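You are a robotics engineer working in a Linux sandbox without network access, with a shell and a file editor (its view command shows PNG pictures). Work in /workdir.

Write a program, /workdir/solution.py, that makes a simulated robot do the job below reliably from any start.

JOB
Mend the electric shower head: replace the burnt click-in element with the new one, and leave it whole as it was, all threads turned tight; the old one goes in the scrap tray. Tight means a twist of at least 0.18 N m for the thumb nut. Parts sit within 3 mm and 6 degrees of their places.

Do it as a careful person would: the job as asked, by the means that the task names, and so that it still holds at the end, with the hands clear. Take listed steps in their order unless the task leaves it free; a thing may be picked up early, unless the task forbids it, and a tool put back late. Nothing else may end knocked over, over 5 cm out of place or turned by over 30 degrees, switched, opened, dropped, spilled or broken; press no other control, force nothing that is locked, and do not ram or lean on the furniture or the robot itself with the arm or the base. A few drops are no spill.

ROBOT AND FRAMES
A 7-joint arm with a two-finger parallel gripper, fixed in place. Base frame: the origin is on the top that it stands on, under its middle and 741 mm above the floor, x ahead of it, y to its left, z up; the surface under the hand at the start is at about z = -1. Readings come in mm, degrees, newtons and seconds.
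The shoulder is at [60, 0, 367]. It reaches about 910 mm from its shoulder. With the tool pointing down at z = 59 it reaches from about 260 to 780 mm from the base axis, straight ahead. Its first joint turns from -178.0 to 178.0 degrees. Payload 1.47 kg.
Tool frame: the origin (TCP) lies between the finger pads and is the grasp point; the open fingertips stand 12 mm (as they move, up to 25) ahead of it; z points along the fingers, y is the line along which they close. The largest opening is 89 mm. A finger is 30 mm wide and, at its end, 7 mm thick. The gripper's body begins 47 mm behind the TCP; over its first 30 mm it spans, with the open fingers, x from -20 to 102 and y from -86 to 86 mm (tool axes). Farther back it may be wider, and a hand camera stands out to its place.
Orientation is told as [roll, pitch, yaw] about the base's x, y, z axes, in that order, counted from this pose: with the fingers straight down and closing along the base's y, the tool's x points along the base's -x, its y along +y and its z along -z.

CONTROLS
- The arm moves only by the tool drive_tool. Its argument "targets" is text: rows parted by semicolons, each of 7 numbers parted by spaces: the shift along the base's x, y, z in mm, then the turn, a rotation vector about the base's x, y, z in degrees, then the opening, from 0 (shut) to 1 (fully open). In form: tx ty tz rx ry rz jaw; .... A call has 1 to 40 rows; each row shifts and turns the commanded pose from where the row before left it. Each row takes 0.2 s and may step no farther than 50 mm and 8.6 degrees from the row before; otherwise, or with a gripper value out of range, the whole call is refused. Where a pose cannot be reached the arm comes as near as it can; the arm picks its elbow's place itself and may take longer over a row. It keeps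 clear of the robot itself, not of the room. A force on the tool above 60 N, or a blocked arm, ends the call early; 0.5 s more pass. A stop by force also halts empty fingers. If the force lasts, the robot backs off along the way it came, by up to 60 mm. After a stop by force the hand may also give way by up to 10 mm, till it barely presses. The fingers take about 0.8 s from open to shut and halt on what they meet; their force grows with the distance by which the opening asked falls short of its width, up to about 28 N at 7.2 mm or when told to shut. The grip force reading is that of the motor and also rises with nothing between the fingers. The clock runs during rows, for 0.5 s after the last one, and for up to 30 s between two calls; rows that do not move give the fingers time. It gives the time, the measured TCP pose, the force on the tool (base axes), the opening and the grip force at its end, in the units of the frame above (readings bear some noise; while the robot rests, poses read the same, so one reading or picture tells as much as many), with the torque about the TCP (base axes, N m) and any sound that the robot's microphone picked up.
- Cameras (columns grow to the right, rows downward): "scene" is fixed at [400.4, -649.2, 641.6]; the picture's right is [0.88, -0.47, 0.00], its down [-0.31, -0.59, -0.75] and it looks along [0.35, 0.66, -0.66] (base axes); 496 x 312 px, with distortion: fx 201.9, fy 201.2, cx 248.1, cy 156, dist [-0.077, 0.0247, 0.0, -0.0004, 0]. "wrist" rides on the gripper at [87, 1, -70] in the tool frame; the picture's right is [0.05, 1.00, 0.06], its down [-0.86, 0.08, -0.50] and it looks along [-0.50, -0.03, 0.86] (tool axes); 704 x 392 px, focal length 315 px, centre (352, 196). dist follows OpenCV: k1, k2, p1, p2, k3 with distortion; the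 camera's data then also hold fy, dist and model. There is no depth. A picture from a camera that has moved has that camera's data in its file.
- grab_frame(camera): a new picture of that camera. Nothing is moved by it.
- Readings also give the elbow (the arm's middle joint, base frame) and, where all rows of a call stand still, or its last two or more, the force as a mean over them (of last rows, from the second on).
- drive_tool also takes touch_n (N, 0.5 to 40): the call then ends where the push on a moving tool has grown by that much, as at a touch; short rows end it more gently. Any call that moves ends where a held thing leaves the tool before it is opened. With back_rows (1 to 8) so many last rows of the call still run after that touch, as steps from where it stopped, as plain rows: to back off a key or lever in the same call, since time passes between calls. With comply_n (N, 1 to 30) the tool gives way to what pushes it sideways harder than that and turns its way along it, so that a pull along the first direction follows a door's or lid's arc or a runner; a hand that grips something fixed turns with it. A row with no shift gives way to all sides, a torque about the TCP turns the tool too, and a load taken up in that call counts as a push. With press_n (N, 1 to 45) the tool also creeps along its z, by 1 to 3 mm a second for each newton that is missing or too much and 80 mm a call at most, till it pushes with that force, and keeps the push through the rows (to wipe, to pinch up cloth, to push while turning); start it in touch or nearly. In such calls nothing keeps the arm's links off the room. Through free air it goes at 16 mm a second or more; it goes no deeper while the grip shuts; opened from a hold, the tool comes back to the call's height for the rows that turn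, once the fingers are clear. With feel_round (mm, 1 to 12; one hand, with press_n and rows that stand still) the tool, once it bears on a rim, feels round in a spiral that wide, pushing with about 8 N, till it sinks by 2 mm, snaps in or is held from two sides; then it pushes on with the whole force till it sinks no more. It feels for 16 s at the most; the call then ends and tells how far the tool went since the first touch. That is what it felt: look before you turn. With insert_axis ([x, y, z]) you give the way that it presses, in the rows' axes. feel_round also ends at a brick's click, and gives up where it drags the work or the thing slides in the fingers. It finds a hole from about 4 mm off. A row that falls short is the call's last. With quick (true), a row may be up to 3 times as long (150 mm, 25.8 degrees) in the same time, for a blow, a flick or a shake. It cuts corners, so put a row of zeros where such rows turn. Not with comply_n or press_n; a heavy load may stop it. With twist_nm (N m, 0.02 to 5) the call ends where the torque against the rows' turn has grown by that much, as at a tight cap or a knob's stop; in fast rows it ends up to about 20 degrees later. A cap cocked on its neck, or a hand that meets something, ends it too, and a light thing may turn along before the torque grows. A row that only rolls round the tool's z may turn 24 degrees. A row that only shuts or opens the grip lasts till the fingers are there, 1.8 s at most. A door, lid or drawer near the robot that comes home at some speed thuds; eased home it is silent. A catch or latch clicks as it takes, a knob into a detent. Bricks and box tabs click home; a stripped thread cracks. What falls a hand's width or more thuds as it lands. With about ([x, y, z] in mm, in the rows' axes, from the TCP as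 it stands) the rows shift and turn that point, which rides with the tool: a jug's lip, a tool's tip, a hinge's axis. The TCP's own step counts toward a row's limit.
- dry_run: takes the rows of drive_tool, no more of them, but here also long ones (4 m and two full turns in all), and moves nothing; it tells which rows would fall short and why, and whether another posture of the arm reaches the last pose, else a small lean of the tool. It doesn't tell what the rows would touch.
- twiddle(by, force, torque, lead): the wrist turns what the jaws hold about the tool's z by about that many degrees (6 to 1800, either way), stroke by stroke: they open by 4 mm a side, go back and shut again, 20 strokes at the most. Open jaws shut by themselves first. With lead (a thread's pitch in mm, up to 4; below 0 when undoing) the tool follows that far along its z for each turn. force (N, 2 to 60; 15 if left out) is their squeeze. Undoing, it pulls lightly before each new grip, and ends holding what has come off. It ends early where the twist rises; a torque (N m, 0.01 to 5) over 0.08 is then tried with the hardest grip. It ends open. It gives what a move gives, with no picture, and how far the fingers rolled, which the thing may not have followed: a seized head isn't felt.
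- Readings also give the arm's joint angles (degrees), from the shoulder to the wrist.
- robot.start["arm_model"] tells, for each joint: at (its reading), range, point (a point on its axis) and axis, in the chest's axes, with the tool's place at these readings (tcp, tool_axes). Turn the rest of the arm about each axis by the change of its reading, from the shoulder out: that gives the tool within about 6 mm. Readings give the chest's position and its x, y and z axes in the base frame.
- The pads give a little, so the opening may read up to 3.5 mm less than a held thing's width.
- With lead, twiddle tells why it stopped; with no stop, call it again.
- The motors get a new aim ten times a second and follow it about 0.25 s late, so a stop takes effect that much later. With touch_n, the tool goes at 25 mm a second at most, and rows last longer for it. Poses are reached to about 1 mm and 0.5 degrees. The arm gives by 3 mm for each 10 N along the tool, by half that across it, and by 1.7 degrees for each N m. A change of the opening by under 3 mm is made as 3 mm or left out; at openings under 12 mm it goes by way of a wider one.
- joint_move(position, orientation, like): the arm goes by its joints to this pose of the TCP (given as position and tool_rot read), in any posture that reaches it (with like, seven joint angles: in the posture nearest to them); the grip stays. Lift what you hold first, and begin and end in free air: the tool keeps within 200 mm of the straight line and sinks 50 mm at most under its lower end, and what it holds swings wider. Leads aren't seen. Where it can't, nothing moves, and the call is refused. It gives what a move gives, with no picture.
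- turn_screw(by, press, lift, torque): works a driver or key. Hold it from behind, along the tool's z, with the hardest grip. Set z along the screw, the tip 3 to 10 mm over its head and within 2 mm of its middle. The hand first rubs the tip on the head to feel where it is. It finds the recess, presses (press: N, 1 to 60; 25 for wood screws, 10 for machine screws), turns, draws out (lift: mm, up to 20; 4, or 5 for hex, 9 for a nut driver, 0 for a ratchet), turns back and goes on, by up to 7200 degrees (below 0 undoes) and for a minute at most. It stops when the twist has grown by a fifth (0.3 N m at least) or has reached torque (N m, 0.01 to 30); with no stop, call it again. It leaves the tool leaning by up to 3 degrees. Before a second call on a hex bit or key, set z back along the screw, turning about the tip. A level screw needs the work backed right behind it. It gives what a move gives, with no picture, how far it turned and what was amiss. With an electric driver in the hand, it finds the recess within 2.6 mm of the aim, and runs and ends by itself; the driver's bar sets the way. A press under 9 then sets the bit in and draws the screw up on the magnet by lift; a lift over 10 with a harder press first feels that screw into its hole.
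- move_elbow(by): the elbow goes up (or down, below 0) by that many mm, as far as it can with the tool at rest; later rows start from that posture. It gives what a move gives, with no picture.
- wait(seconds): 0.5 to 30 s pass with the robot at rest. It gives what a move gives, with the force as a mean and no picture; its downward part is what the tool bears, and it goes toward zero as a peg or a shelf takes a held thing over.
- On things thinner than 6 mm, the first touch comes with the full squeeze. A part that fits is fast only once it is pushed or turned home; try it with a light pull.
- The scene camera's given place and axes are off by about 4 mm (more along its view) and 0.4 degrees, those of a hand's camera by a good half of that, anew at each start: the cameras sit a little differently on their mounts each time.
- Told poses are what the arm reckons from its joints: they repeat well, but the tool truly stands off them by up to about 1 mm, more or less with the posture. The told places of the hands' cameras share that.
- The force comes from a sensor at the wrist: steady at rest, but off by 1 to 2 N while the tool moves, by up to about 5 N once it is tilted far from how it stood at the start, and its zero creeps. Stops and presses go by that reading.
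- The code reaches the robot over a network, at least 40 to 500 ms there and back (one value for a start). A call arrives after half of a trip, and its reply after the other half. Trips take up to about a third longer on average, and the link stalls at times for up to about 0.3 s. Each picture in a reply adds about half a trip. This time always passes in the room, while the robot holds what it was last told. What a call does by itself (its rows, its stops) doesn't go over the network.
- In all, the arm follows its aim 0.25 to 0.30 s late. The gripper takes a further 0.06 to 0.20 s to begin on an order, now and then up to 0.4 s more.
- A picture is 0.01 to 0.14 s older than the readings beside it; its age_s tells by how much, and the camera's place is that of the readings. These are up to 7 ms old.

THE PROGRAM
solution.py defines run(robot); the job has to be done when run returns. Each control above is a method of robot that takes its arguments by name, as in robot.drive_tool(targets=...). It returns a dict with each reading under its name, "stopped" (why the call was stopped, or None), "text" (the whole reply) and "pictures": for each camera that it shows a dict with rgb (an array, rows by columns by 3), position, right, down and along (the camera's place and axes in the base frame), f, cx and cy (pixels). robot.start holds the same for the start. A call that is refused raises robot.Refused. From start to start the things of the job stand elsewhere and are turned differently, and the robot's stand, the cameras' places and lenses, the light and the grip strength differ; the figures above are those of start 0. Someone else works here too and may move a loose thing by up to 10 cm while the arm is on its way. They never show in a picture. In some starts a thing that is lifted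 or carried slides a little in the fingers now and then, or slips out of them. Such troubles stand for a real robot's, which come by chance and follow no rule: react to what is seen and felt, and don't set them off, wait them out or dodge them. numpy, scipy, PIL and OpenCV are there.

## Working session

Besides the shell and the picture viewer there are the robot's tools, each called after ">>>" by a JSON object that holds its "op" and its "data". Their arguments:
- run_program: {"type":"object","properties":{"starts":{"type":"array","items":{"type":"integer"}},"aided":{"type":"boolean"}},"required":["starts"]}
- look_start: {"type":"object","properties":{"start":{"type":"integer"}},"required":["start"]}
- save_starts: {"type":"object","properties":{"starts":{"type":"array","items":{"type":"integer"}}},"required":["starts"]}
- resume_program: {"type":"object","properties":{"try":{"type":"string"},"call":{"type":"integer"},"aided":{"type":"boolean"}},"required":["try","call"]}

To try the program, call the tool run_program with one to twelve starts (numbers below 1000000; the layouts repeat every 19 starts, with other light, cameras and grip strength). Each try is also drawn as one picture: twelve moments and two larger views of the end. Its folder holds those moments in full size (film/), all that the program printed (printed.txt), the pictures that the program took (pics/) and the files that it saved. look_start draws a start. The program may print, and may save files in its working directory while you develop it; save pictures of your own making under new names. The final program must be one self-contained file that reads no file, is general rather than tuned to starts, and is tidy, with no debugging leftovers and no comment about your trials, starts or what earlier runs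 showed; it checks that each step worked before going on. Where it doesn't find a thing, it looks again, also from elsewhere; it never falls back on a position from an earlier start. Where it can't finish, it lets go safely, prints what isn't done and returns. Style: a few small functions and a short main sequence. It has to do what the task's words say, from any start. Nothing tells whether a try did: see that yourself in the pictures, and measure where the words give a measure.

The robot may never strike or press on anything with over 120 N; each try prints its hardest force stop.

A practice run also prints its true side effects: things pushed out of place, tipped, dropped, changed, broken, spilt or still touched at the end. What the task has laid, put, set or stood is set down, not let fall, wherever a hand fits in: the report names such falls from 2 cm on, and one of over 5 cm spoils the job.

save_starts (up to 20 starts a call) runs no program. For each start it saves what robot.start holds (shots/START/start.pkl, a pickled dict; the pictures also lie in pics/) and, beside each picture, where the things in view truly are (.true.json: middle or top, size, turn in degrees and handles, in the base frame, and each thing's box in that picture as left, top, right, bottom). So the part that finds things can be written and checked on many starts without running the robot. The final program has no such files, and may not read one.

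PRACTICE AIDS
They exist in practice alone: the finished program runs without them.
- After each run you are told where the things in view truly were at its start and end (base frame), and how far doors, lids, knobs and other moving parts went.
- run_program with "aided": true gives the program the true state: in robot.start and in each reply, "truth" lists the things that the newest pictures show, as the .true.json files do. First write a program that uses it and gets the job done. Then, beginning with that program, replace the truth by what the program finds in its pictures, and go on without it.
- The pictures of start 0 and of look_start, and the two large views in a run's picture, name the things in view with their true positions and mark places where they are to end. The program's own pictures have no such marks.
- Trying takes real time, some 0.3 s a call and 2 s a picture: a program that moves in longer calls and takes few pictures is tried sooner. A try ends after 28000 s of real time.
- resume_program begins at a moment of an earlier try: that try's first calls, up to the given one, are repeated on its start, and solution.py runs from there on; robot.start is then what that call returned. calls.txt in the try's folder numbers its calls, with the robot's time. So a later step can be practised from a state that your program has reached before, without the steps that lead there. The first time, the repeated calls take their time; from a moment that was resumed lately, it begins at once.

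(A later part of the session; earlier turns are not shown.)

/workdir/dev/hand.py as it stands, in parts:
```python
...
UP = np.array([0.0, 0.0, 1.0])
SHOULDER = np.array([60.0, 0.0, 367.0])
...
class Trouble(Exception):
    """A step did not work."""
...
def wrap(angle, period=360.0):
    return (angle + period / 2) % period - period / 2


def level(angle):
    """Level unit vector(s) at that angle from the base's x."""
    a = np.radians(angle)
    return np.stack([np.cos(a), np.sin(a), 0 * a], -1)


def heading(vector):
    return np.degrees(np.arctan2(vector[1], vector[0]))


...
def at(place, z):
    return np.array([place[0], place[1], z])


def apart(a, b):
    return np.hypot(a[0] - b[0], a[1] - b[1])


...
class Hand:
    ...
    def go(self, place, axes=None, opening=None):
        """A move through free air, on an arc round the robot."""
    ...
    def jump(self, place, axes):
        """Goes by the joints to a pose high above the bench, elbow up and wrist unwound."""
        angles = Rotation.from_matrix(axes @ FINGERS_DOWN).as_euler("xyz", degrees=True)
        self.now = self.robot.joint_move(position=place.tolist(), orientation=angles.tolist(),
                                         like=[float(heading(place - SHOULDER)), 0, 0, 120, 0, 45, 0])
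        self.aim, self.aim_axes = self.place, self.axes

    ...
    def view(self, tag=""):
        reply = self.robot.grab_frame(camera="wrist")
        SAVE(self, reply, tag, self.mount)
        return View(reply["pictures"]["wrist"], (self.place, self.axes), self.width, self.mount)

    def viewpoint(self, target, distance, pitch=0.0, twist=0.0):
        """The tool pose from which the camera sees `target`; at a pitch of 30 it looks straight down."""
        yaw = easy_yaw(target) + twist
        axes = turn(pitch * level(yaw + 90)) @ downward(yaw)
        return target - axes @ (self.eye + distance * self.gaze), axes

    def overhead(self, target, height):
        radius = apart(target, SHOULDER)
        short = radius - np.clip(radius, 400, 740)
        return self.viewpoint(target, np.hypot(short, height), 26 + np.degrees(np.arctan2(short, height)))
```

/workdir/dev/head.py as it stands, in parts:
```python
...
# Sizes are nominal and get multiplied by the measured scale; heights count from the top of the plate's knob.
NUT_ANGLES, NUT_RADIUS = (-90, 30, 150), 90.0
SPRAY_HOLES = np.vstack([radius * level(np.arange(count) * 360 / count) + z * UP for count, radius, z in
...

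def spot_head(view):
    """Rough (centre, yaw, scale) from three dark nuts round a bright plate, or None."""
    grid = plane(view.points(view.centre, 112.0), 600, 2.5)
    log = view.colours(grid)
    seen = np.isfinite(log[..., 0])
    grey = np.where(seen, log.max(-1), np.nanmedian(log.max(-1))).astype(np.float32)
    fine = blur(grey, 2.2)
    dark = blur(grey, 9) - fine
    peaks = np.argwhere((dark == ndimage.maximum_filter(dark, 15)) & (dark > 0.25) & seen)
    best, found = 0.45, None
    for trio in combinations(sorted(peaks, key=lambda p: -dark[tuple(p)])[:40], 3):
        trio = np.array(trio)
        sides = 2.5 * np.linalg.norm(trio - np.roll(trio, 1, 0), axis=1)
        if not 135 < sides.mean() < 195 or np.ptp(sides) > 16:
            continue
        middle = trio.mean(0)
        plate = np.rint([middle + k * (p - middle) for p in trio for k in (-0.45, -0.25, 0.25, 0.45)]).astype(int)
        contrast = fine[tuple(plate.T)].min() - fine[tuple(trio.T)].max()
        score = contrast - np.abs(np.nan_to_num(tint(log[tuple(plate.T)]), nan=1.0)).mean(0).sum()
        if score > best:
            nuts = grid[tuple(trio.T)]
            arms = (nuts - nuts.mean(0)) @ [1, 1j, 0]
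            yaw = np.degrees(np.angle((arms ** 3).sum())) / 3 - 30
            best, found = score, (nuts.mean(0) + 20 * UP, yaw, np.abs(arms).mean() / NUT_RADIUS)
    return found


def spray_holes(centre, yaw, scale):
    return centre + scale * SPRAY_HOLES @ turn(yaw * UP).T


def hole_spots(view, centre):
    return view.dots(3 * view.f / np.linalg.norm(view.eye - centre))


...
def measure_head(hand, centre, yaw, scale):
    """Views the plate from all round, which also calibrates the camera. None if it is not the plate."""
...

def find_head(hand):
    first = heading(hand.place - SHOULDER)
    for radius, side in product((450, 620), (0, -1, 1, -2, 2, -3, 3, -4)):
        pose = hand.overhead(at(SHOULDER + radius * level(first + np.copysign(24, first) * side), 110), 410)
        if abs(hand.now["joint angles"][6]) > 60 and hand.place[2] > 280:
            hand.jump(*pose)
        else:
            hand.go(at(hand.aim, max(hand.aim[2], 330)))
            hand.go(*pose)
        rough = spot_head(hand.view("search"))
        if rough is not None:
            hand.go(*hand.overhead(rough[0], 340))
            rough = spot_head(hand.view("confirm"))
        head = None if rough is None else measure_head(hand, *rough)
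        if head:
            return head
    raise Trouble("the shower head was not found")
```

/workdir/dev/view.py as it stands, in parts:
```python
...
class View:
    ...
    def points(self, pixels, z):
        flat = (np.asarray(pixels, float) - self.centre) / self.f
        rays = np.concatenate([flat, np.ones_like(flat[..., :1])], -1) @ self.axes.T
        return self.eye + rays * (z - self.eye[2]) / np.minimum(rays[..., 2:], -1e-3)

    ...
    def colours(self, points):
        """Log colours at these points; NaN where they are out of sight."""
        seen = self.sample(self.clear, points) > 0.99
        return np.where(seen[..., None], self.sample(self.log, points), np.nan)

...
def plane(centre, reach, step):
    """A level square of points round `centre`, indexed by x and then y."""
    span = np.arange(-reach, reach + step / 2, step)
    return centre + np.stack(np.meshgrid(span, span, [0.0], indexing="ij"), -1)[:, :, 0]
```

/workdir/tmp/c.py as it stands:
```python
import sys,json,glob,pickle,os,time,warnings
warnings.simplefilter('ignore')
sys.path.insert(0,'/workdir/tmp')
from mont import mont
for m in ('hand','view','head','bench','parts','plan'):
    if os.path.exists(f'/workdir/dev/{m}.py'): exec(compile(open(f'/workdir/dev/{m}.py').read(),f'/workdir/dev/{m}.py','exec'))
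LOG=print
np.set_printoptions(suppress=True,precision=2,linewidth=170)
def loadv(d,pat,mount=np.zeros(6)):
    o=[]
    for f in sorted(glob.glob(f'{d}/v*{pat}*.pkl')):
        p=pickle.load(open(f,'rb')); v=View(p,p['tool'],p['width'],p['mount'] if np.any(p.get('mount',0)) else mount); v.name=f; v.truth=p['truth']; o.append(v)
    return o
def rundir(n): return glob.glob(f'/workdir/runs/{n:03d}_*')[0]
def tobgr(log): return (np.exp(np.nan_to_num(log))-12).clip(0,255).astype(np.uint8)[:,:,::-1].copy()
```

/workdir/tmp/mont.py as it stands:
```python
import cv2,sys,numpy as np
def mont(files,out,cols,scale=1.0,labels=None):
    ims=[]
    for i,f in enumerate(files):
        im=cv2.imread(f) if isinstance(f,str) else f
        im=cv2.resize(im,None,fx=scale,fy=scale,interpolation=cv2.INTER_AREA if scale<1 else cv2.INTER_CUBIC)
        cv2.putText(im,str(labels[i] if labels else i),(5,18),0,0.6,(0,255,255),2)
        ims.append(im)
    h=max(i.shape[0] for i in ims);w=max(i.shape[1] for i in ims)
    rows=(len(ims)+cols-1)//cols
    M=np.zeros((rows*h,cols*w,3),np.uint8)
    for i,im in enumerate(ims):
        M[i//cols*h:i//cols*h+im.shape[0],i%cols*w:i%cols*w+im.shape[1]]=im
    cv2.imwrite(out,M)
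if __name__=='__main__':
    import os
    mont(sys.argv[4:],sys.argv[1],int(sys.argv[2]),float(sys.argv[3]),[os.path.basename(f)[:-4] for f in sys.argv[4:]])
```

View /workdir/tmp/m1.png

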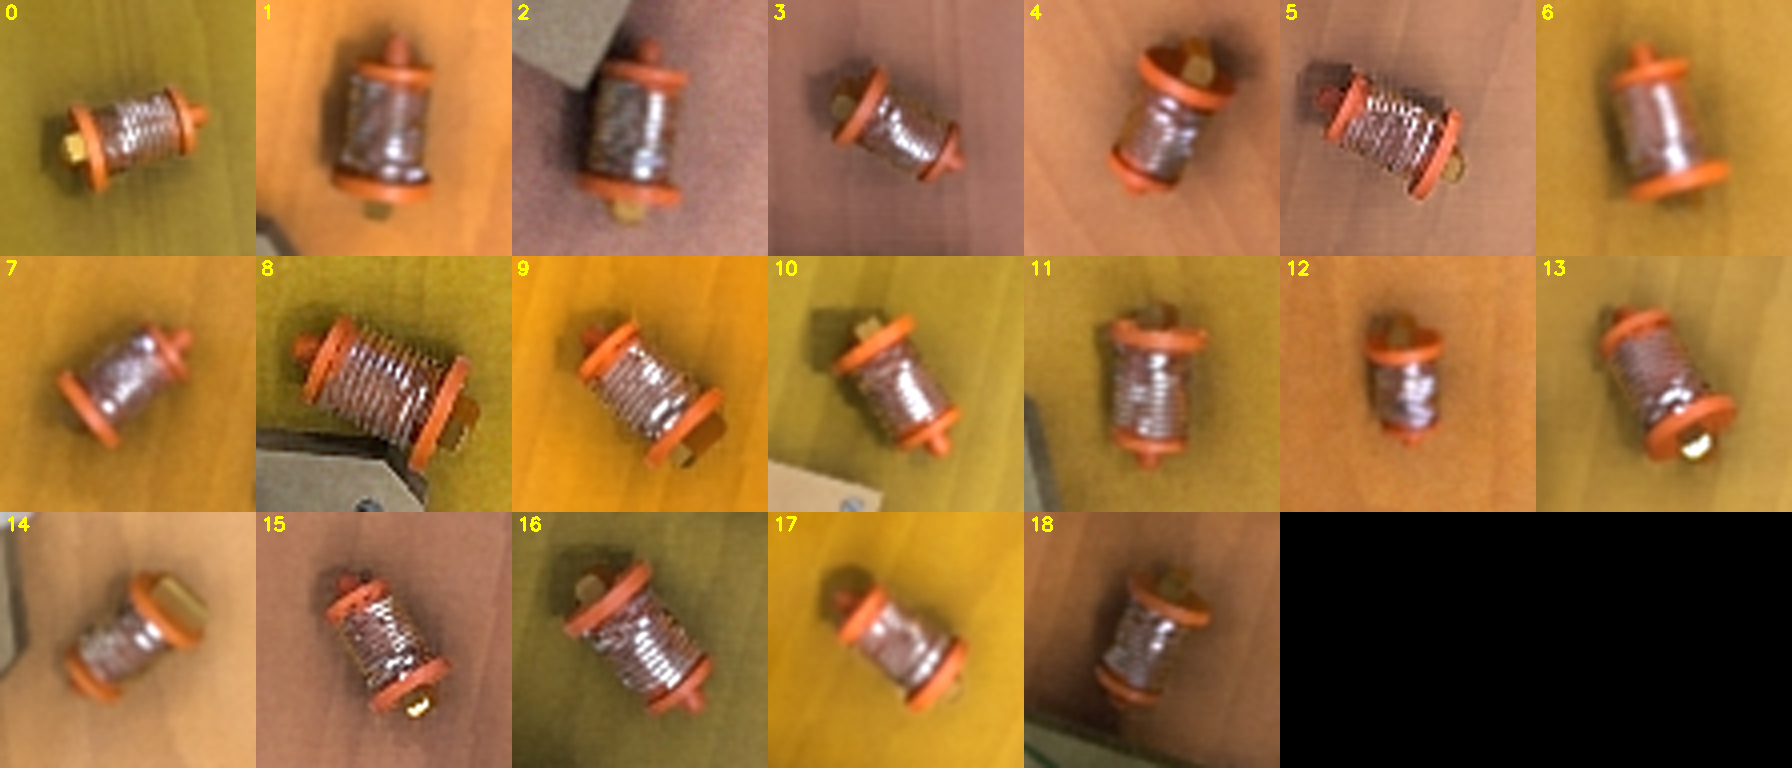

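```bash
cd /workdir && python3 - <<'EOF'
s=open('dev/head.py').read()
a=s.index('def spot_head'); b=s.index('def spray_holes')
s=s[:a]+'''def spot_head(view):
    """Rough (centre, yaw, scale) from the rings of spray holes and the dark nuts round them, or None."""
    grid = plane(view.points(view.centre, 115.0), 500, 1.0)
    spots = view.points(hole_spots(view, grid[500, 500]), 115.0) - grid[0, 0]
    dots = np.histogram2d(spots[:, 0], spots[:, 1], [np.arange(1002) - 0.5] * 2)[0].astype(np.float32)
    radius = np.linalg.norm(plane(np.zeros(3), 70, 1.0), axis=-1)
    best = (0, None, None)
    for scale in np.arange(0.9, 1.24, 0.025):
        rings = np.cos(np.pi * (radius / scale - 24.27) / 4.84) * (abs(radius / scale - 33.96) < 14.5)
        votes = cv2.filter2D(dots, -1, rings)
        best = max(best, (votes.max(), grid.reshape(-1, 3)[votes.argmax()], scale), key=lambda b: b[0])
    votes, centre, scale = best
    LOG("spot_head", votes)
    if votes < 33:
        return None
    yaws = np.arange(120.0)
    nuts = centre + scale * NUT_RADIUS * level(yaws[:, None] + NUT_ANGLES)
    grey = view.colours(nuts[:, :, None, None] + plane(np.zeros(3), 9, 3.0)).max(-1).reshape(120, -1)
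    grey = np.where(np.isnan(grey), np.nanmedian(grey), grey)
    return centre + 17 * UP, yaws[grey.mean(1).argmin()], scale


'''+s[b:]
s=s.replace("(-90, 30, 150), 90.0","(-90, 30, 150), 89.7")
a=s.index('def find_head')
s=s[:a]+'''def find_head(hand):
    """Looks round from high up, with the hand kept near the robot, till the head is seen."""
    first = heading(hand.place - SHOULDER)
    for pitch, side in product((28, 42, 18), (-1, -2, 0, -3, 1, -4, 2)):
        around = SHOULDER + 410 * level(first + np.copysign(24, first) * side)
        pose = at(around, 410), hand.viewpoint(around, 0, pitch)[1]
        if abs(hand.now["joint angles"][6]) > 60 and hand.place[2] > 280:
            hand.jump(*pose)
        else:
            hand.go(at(hand.aim, max(hand.aim[2], 340)))
            hand.go(*pose)
        rough = spot_head(hand.view("search"))
        if rough is not None:
            hand.go(*hand.overhead(rough[0], 340))
            rough = spot_head(hand.view("confirm"))
        head = None if rough is None else measure_head(hand, *rough)
        if head:
            return head
    raise Trouble("the shower head was not found")
'''
open('dev/head.py','w').write(s)
EOF
cat > tmp/t3.py <<'EOF'
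exec(open('/workdir/tmp/c.py').read())
VV=[0]
def LOG(*a): VV[0]=a[1]
for d in sorted(glob.glob('runs/01[34]_*')+glob.glob('runs/025_*')):
    i=int(d.split('start')[1]); T=json.load(open(f'/workdir/shots/{i%19}/pics/000_scene.true.json'))['things']
    c=np.mean([t['centre'] for t in T if t['name']=='thumb nut'],0); o=''; y=[t['yaw'] for t in T if t['name']=='spray plate'][0]
    for v in sorted(loadv(d,'search')+loadv(d,'confirm'),key=lambda v:v.name):
        r=spot_head(v); k=v.name.split('_')[-1][0]
        o+=k+'%.0f:'%VV[0]+('- ' if r is None else '%.0f,%.0f '%(apart(r[0],c),wrap(r[1]-y,120)))
    print(d[7:8]+d[14:],o,end='| ')
EOF
time python3 tmp/t3.py
```

```text
30 s67:3,0 | 31 s68:2,0 | 310 s68:2,0 | 32 s67:2,0 | 34 s50:15,-5 s66:0,0 | 35 s55:7,7 s67:2,1 | 36 s47:6,1 s55:4,-1 s10:- s18:- | 38 s66:6,1 | 39 s67:3,1 | 411 s64:2,2 s54:2,2 s65:4,1 c64:3,1 | 412 s55:7,0 s67:3,1 c67:3,0 | 413 s54:3,0 c67:3,1 | 414 s52:8,3 s63:2,1 c67:4,1 | 415 s67:1,1 c69:1,0 | 416 s48:10,-2 c68:5,1 | 417 s43:8,-1 c67:5,0 | 418 s64:4,1 c67:6,0 | 42 s60:1,0 c67:1,0 s65:2,0 c64:2,0 s50:2,-2 c66:2,0 | 43 s67:4,1 c68:4,0 | 46 s62:6,0 c68:3,0 | 47 s65:5,-1 c67:3,0 | 51 s64:3,0 c68:3,0 | 510 s56:8,0 c69:3,0 | 511 s63:2,2 s54:2,1 s65:4,1 c69:3,1 | 512 s53:8,1 s66:3,0 c66:3,0 | 52 s61:2,0 c66:1,0 s67:2,0 c68:2,0 | 53 s67:5,1 c68:4,1 | 54 s52:14,2 c66:2,0 | 55 s53:8,0 c67:5,0 s65:6,-1 c68:4,1 s22:- s64:4,0 c66:5,1 s11:- s60:1,-1 c69:5,1 s13:- s47:4,2 s21:- s29:- | 56 s64:6,0 c69:2,0 | 57 s68:6,-1 c67:4,0 | 58 s65:4,0 c68:6,0 | 59 s68:3,0 c68:2,1 | 
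real	0m36.290s
user	0m36.095s
sys	0m0.368s
```

```bash
cd /workdir && ls . dev tmp runs | head -150 && cat dev/hand.py
```

```text
.:
dev
pics
runs
shots
solution.py
start0
tmp

dev:
dbg.py
e1.py
e2.py
e3.py
e4.py
hand.py
head.py
lib0.py
view.py

runs:
002_start1
003_start0
004_start0
005_start0
006_start0
008_start0
009_start0
010_start0
011_start0
012_start3
012_start7
013_start0
013_start1
013_start10
013_start2
013_start4
013_start5
013_start6
013_start8
013_start9
014_start11
014_start12
014_start13
014_start14
014_start15
014_start16
014_start17
014_start18
014_start2
014_start3
014_start6
014_start7
015_start0
016_start0
017_start0
018_start0
019_start0
020_start0
021_start0
022_start0
023_start0
023_start2
024_start0
024_start2
025_start1
025_start10
025_start11
025_start12
025_start2
025_start3
025_start4
025_start5
025_start6
025_start7
025_start8
025_start9
026_start11
027_start11

tmp:
023_start0.txt
023_start2.txt
024_start0.txt
024_start2.txt
c.py
m1.png
m2.png
m3.png
mont.py
slides.py
t1.py
t2.py
t3.py
t4.py
vm.py
from contextlib import suppress
from itertools import combinations, product

import cv2
import numpy as np
from scipy import ndimage, optimize
from scipy.spatial import cKDTree
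from scipy.spatial.transform import Rotation

UP = np.array([0.0, 0.0, 1.0])
SHOULDER = np.array([60.0, 0.0, 367.0])
FINGERS_DOWN = np.diag([-1.0, 1.0, -1.0])
FULL_OPENING = 88.8


class Trouble(Exception):
    """A step did not work."""


def turn(vector):
    return Rotation.from_rotvec(vector, degrees=True).as_matrix()


def turn_vector(matrix):
    return Rotation.from_matrix(matrix).as_rotvec(degrees=True)


def wrap(angle, period=360.0):
    return (angle + period / 2) % period - period / 2


def level(angle):
    """Level unit vector(s) at that angle from the base's x."""
    a = np.radians(angle)
    return np.stack([np.cos(a), np.sin(a), 0 * a], -1)


def heading(vector):
    return np.degrees(np.arctan2(vector[1], vector[0]))


def unit(vector):
    return vector / np.linalg.norm(vector, axis=-1, keepdims=True)


def at(place, z):
    return np.array([place[0], place[1], z])


def apart(a, b):
    return np.hypot(a[0] - b[0], a[1] - b[1])


def swing(a, b):
    """The shortest rotation vector that takes direction a to b."""
    cross = np.cross(a, b)
    size = np.linalg.norm(cross)
    return cross / max(size, 1e-9) * np.degrees(np.arctan2(size, a @ b))


def downward(yaw):
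    return turn(yaw * UP) @ FINGERS_DOWN


def easy_yaw(place):
    """The yaw at which the last joint is in the middle of its range."""
    return heading(at(place, 0) - SHOULDER) + 180


def tip_length(opening):
    """How far the fingertips stand ahead of the TCP."""
    return np.interp(opening, [0, 10, 25, 40, 55, 70, 89], [24.6, 25.2, 25.5, 24.7, 22.6, 19.1, 13.0])


def to_polar(place, axes):
    lean = swing(-UP, axes[:, 2])
    yaw = heading(-(turn(-lean) @ axes)[:, 0])
    return np.array([heading(place - SHOULDER), apart(place, SHOULDER), place[2],
                     wrap(yaw - easy_yaw(place)), lean[0], lean[1]])


def from_polar(q):
    place = at(SHOULDER + q[1] * level(q[0]), q[2])
    return place, turn([q[4], q[5], 0]) @ downward(q[0] + 180 + q[3])


class Hand:
    """Moves the tool and keeps track of the pose that it was last told."""

    def __init__(self, robot):
        self.robot = robot
        self.now = robot.start
        self.aim, self.aim_axes = self.place, self.axes
        self.opening = self.width
        self.mount = np.zeros(6)
        camera = robot.grab_frame(camera="wrist")["pictures"]["wrist"]
        self.eye = self.axes.T @ (camera["position"] - self.place)
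        self.gaze = self.axes.T @ unit(camera["along"] - 0.08 * camera["down"])

    place = property(lambda self: np.array(self.now["position"], float))
    force = property(lambda self: np.array(self.now.get("mean force", self.now["wrist_force"]), float))
    torque = property(lambda self: np.array(self.now["wrist_torque"], float))
    width = property(lambda self: self.now["width"])

    @property
    def axes(self):
        return Rotation.from_euler("xyz", self.now["tool_rot"], degrees=True).as_matrix() @ FINGERS_DOWN

    def drive(self, rows, **options):
        """Runs rows of (shift, turn, opening in mm); returns why they were stopped, if they were."""
        rows = np.round(np.array(rows, float), 3)
        text = "; ".join(" ".join(f"{v:.3f}" for v in (*r[:6], np.clip(r[6] / FULL_OPENING, 0, 1))) for r in rows)
        self.now = self.robot.drive_tool(targets=text, **options)
        self.opening = rows[-1, 6]
        shift = rows[:, :3].sum(0)
        stopped = self.now["stopped"] or ("out of reach" if "out of reach" in self.now["text"] else None)
        if stopped and "touch_n" in options and not rows[:, 3:6].any() and "row's line" in stopped:
            self.aim = self.aim + unit(shift) * (unit(shift) @ (self.place - self.aim))
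        elif stopped or "press_n" in options or "comply_n" in options:
            self.aim, self.aim_axes = self.place, self.axes
        else:
            self.aim = self.aim + shift
            for row in rows:
                self.aim_axes = turn(row[3:6]) @ self.aim_axes
        return stopped

    def still(self, opening=None):
        return [0, 0, 0, 0, 0, 0, self.opening if opening is None else opening]

    def grip(self, opening):
        self.drive([self.still(opening)])

    def line(self, place, step=20.0, **options):
        """A straight move that keeps the tool's axes."""
        shift = place - self.aim
        n = int(np.clip(np.ceil(np.linalg.norm(shift) / step), 1, 40))
        return self.drive([[*shift / n, 0, 0, 0, self.opening]] * n, **options)

    def rise(self, by, step=20.0, **options):
        return self.line(self.aim + by * UP, step, **options)

    def rows_to(self, place, axes, opening):
        a, b = to_polar(self.aim, self.aim_axes), to_polar(place, axes)
        for n in range(1, 120):
            poses = [from_polar(a + (b - a) * k / n) for k in range(n + 1)]
            rows = np.array([[*p1 - p0, *turn_vector(r1 @ r0.T), opening]
                             for (p0, r0), (p1, r1) in zip(poses, poses[1:])])
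            if np.linalg.norm(rows[:, :3], axis=1).max() < 40 and np.linalg.norm(rows[:, 3:6], axis=1).max() < 8.4:
                return rows

    def go(self, place, axes=None, opening=None):
        """A move through free air, on an arc round the robot."""
        axes = self.aim_axes if axes is None else axes
        rows = self.rows_to(np.array(place, float), axes, self.opening if opening is None else opening)
        for first in range(0, len(rows), 40):
            stopped = self.drive(rows[first:first + 40])
            if stopped:
                raise Trouble(stopped)
        miss = self.place - self.aim
        share = 1.0 if np.linalg.norm(miss) > 1.5 else 0.2
        self.aim = self.aim + share * miss
        miss = turn_vector(self.axes @ self.aim_axes.T)
        self.aim_axes = turn(miss * (1.0 if np.linalg.norm(miss) > 0.7 else 0.2)) @ self.aim_axes

    def jump(self, place, axes):
        """Goes by the joints to a pose high above the bench, elbow up and wrist unwound."""
        angles = Rotation.from_matrix(axes @ FINGERS_DOWN).as_euler("xyz", degrees=True)
        self.now = self.robot.joint_move(position=place.tolist(), orientation=angles.tolist(),
                                         like=[float(heading(place - SHOULDER)), 0, 0, 120, 0, 45, 0])
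        self.aim, self.aim_axes = self.place, self.axes

    def raise_elbow(self):
        aside = (self.now["elbow"] - SHOULDER) @ level(easy_yaw(self.aim - 250 * self.aim_axes[:, 2]) + 90)
        if abs(aside) > 90:
            with suppress(self.robot.Refused):
                self.now = self.robot.move_elbow(by=250)

    def view(self, tag=""):
        reply = self.robot.grab_frame(camera="wrist")
        SAVE(self, reply, tag, self.mount)
        return View(reply["pictures"]["wrist"], (self.place, self.axes), self.width, self.mount)

    def viewpoint(self, target, distance, pitch=0.0, twist=0.0):
        """The tool pose from which the camera sees `target`; at a pitch of 30 it looks straight down."""
        yaw = easy_yaw(target) + twist
        axes = turn(pitch * level(yaw + 90)) @ downward(yaw)
        return target - axes @ (self.eye + distance * self.gaze), axes

    def overhead(self, target, height):
        radius = apart(target, SHOULDER)
        short = radius - np.clip(radius, 400, 740)
        return self.viewpoint(target, np.hypot(short, height), 26 + np.degrees(np.arctan2(short, height)))
```

```bash
cd /workdir && cat dev/view.py dev/head.py dev/dbg.py
```

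```text
# ---------------------------------------------------------------- pictures

class View:
    """A picture of the hand camera, with the camera's place corrected by `mount`."""

    def __init__(self, picture, tool, opening, mount=np.zeros(6)):
        self.picture, self.tool, self.opening = picture, tool, opening
        self.log = np.log(np.asarray(picture["rgb"], np.float32) + 12)
        self.f, self.centre = picture["f"], np.array([picture["cx"], picture["cy"]])
        self.remount(mount)
        self.clear = self.clear_of_fingers()

    def remount(self, mount):
        told = np.column_stack([self.picture[k] for k in ("right", "down", "along")])
        self.eye = np.array(self.picture["position"]) + told @ mount[:3]
        self.axes = told @ turn(mount[3:6])

    def pixels(self, points):
        local = (points - self.eye) @ self.axes
        return self.centre + self.f * local[..., :2] / np.maximum(local[..., 2:], 1.0)

    def points(self, pixels, z):
        flat = (np.asarray(pixels, float) - self.centre) / self.f
        rays = np.concatenate([flat, np.ones_like(flat[..., :1])], -1) @ self.axes.T
        return self.eye + rays * (z - self.eye[2]) / np.minimum(rays[..., 2:], -1e-3)

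    def clear_of_fingers(self):
        mask = np.ones(self.log.shape[:2], np.float32)
        for low, high in finger_boxes(self.opening):
            corners = np.array(list(product(*zip(np.array(low) - 1, np.array(high) + 1))))
            outline = self.pixels(self.tool[0] + corners @ self.tool[1].T)
            cv2.fillConvexPoly(mask, cv2.convexHull(outline.astype(np.int32)), 0)
        return mask

    def sample(self, image, points):
        pixels = self.pixels(points).astype(np.float32)
        count = pixels[..., 0].size
        grid = np.resize(pixels, (count // 1024 + 1, 1024, 2))
        values = cv2.remap(image, grid, None, cv2.INTER_LINEAR).reshape(-1, *image.shape[2:])
        return values[:count].reshape(*pixels.shape[:-1], *image.shape[2:])

    def colours(self, points):
        """Log colours at these points; NaN where they are out of sight."""
        seen = self.sample(self.clear, points) > 0.99
        return np.where(seen[..., None], self.sample(self.log, points), np.nan)

    def dots(self, size):
        """Pixels of the small dark spots of about that width (pixels)."""
        grey, sigma = self.log.mean(2), max(0.35 * size, 0.9)
        dark = blur(grey, 2 * sigma) - blur(grey, sigma)
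        peak = (dark == ndimage.maximum_filter(dark, 5)) & (dark > 0.03)
        y, x = np.add(np.nonzero(peak[1:-1, 1:-1]), 1)
        xx = dark[y, x + 1] + dark[y, x - 1] - 2 * dark[y, x]
        yy = dark[y + 1, x] + dark[y - 1, x] - 2 * dark[y, x]
        xy = (dark[y + 1, x + 1] + dark[y - 1, x - 1] - dark[y + 1, x - 1] - dark[y - 1, x + 1]) / 4
        is_round = xx * yy - xy ** 2 > 0.17 * (xx + yy) ** 2
        x, y, xx, yy = x[is_round], y[is_round], xx[is_round], yy[is_round]
        return np.column_stack([x - (dark[y, x + 1] - dark[y, x - 1]) / (2 * xx),
                                y - (dark[y + 1, x] - dark[y - 1, x]) / (2 * yy)])


def finger_boxes(opening):
    """Boxes (low corner, high corner) round the two fingers and their links, in the tool frame."""
    half, tip = opening / 2, tip_length(opening)
    boxes = [((-15, half, tip - 12), (15, half + 7, tip)),
             ((-16, half, tip - 42), (16, half + 12, tip - 12)),
             ((-17, half + 1, -50), (17, half + 30, tip - 42)),
             ((-20, half + 8, -77), (20, half + 42, -47))]
    return boxes + [((a[0], -b[1], a[2]), (b[0], -a[1], b[2])) for a, b in boxes]


def blur(image, sigma):
    return cv2.GaussianBlur(image, (0, 0), sigma)


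def tint(log):
    """Red over green and green over blue: the colour without its brightness."""
    return log[..., :2] - log[..., 1:]


def plane(centre, reach, step):
    """A level square of points round `centre`, indexed by x and then y."""
    span = np.arange(-reach, reach + step / 2, step)
    return centre + np.stack(np.meshgrid(span, span, [0.0], indexing="ij"), -1)[:, :, 0]


# ---------------------------------------------------------------- the shower head

# Sizes are nominal and get multiplied by the measured scale; heights count from the top of the plate's knob.
NUT_ANGLES, NUT_RADIUS = (-90, 30, 150), 89.7
SPRAY_HOLES = np.vstack([radius * level(np.arange(count) * 360 / count) + z * UP for count, radius, z in
                         ((30, 43.63, -19.16), (24, 33.96, -16.89), (18, 24.27, -14.61), (6, 8.7, 0.0))])


def spot_head(view):
    """Rough (centre, yaw, scale) from the rings of spray holes and the dark nuts round them, or None."""
    grid = plane(view.points(view.centre, 115.0), 500, 1.0)
    spots = view.points(hole_spots(view, grid[500, 500]), 115.0) - grid[0, 0]
    dots = np.histogram2d(spots[:, 0], spots[:, 1], [np.arange(1002) - 0.5] * 2)[0].astype(np.float32)
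    radius = np.linalg.norm(plane(np.zeros(3), 70, 1.0), axis=-1)
    best = (0, None, None)
    for scale in np.arange(0.9, 1.24, 0.025):
        rings = np.cos(np.pi * (radius / scale - 24.27) / 4.84) * (abs(radius / scale - 33.96) < 14.5)
        votes = cv2.filter2D(dots, -1, rings)
        best = max(best, (votes.max(), grid.reshape(-1, 3)[votes.argmax()], scale), key=lambda b: b[0])
    votes, centre, scale = best
    LOG("spot_head", votes)
    if votes < 33:
        return None
    yaws = np.arange(120.0)
    nuts = centre + scale * NUT_RADIUS * level(yaws[:, None] + NUT_ANGLES)
    grey = view.colours(nuts[:, :, None, None] + plane(np.zeros(3), 9, 3.0)).max(-1).reshape(120, -1)
    grey = np.where(np.isnan(grey), np.nanmedian(grey), grey)
    return centre + 17 * UP, yaws[grey.mean(1).argmin()], scale


def spray_holes(centre, yaw, scale):
    return centre + scale * SPRAY_HOLES @ turn(yaw * UP).T


def hole_spots(view, centre):
    return view.dots(3 * view.f / np.linalg.norm(view.eye - centre))


def vote_shift(view, spots, holes, reach):
    """(votes, level shift) that lays the most holes on dark spots."""
    shifts = (view.points(spots[None], holes[:, None, 2:]) - holes[:, None]).reshape(-1, 3)
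    edges = np.arange(-reach, reach + 0.1, 0.5)
    votes = blur(np.histogram2d(shifts[:, 0], shifts[:, 1], [edges, edges])[0], 1.2) * 9
    i, j = np.unravel_index(votes.argmax(), votes.shape)
    return votes[i, j], np.array([edges[i] + 0.25, edges[j] + 0.25, 0.0])


def pair_holes(view, spots, holes, within):
    gaps, nearest = cKDTree(spots).query(view.pixels(holes))
    return gaps < within, spots[nearest[gaps < within]]


def fit_head(views, centre, yaw, scale):
    """Fits the plate's pose and scale and the camera's mounting error to the spray holes in all views."""
    spots = [hole_spots(view, centre) for view in views]
    pairs = []
    for view, seen in zip(views, spots):
        guesses = [spray_holes(centre, yaw + a, scale * k) for a in np.arange(-4, 4.1) for k in np.arange(0.9, 1.1, 0.015)]
        (_, shift), holes = max(((vote_shift(view, seen, holes, 30), holes) for holes in guesses), key=lambda g: g[0][0])
        pairs.append(pair_holes(view, seen, holes + shift, 2.5))

    def misses(q):
        out = [q[5:8] / 10, q[8:] / 1.0]
        for view, (used, pixels) in zip(views, pairs):
            view.remount(q[5:])
            out.append((view.pixels(spray_holes(q[:3], q[3], q[4])[used]) - pixels).ravel())
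        return np.concatenate(out)

    q = np.r_[centre, yaw, scale, np.zeros(6)]
    for _ in range(3):
        q = optimize.least_squares(misses, q, loss="soft_l1", f_scale=0.4, x_scale="jac").x
        spread = misses(q).std()
        pairs = [pair_holes(view, seen, spray_holes(q[:3], q[3], q[4]), 1.5) for view, seen in zip(views, spots)]
    LOG("fit_head", q, [int(used.sum()) for used, _ in pairs], spread)
    if spread > 0.6 or sum(used.sum() > 35 for used, _ in pairs) < len(views) - 1:
        return None
    return q[:3], q[3], q[4], q[5:]


def pipe_yaw(views, centre, yaw, scale):
    """Of the plate's three like yaws, the one whose y axis runs along the white water pipe."""
    def unlike_plate(trial):
        pipe = centre + scale * (np.outer([72, 76, 80, 112, 116, 120], level(trial + 90)) - 76 * UP)
        knob = centre + scale * 13 * level(np.arange(0, 360, 45))
        gaps = [tint(view.colours(pipe)) - np.nanmedian(tint(view.colours(knob)), 0) for view in views]
        return np.nanmean(np.linalg.norm(gaps, axis=-1))
    return wrap(min((yaw, yaw + 120, yaw + 240), key=unlike_plate))


class Head:
    """The shower head's frame: the origin is the top of the plate's knob, y runs along the pipe."""

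    def __init__(self, centre, yaw, scale):
        self.centre, self.yaw, self.scale = centre, yaw, scale
        self.axes = turn(yaw * UP)

    def point(self, x=0.0, y=0.0, z=0.0):
        return self.centre + self.scale * self.axes @ [x, y, z]

    def local(self, points):
        return (points - self.centre) @ self.axes / self.scale


def measure_head(hand, centre, yaw, scale):
    """Views the plate from all round, which also calibrates the camera. None if it is not the plate."""
    views = []
    for distance, pitch, twist, aside in ((300, 26, 0, 0), (170, 0, 0, 95), (170, 0, 0, -95), (165, -15, 0, 0),
                                          (140, 0, 100, 0), (140, 0, -100, 0)):
        place, axes = hand.viewpoint(centre, distance, pitch, twist)
        hand.go(at(place + aside * axes[:, 1], max(place[2], centre[2] + 55)), axes)
        hand.raise_elbow()
        views.append(hand.view("cal"))
    fit = fit_head(views, centre, yaw, scale)
    if fit is None:
        return None
    centre, yaw, scale, hand.mount = fit
    return Head(centre, pipe_yaw(views[:1], centre, yaw, scale), scale)


def find_head(hand):
    """Looks round from high up, with the hand kept near the robot, till the head is seen."""
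    first = heading(hand.place - SHOULDER)
    for pitch, side in product((28, 42, 18), (-1, -2, 0, -3, 1, -4, 2)):
        around = SHOULDER + 410 * level(first + np.copysign(24, first) * side)
        pose = at(around, 410), hand.viewpoint(around, 0, pitch)[1]
        if abs(hand.now["joint angles"][6]) > 60 and hand.place[2] > 280:
            hand.jump(*pose)
        else:
            hand.go(at(hand.aim, max(hand.aim[2], 340)))
            hand.go(*pose)
        rough = spot_head(hand.view("search"))
        if rough is not None:
            hand.go(*hand.overhead(rough[0], 340))
            rough = spot_head(hand.view("confirm"))
        head = None if rough is None else measure_head(hand, *rough)
        if head:
            return head
    raise Trouble("the shower head was not found")

import pickle, sys, time as _time
np.set_printoptions(suppress=True,precision=2,linewidth=170)
sys.stdout=open('log.txt','w',1)
LOG=print
def show(h,tag=''):
    r=h.now
    print(tag,'t',r['time'],'p',*r['position'],'d',*(h.place-h.aim).round(1),'rot',*r['tool_rot'],'F',*r['wrist_force'],'T',*r['wrist_torque'],'w',r['width'],'j7',round(r['joint angles'][6]),(r['stopped'] or '')[:250].replace('the force on the tool changed by as much as was asked; the commanded pose now lies on the row','TOUCH'),r.get('heard',''))
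NPIC=[0]
def SAVE(h,r,tag,mount=None,*names):
    p=dict(r['pictures']['wrist']); p['tool']=(h.place,h.axes); p['width']=h.width; p['truth']=r.get('truth'); p['mount']=np.zeros(6) if mount is None else mount
    NPIC[0]+=1
    pickle.dump(p,open('v%03d_%s.pkl'%(NPIC[0],tag.replace(' ','_')),'wb'))
    for t in r.get('truth') or []:
        if any(n in t['name'] for n in names): print('     truth',tag,*t.values())
def tr(h,tag,*names):
    r=h.robot.grab_frame(camera='wrist'); SAVE(h,r,tag,h.mount,*names)
    return [t for t in r.get('truth') or [] if any(n in t['name'] for n in names)]
def safely(f):
    def g(robot):
        try: f(robot)
        except Exception:
            import traceback; traceback.print_exc(file=sys.stdout)
    return g
```

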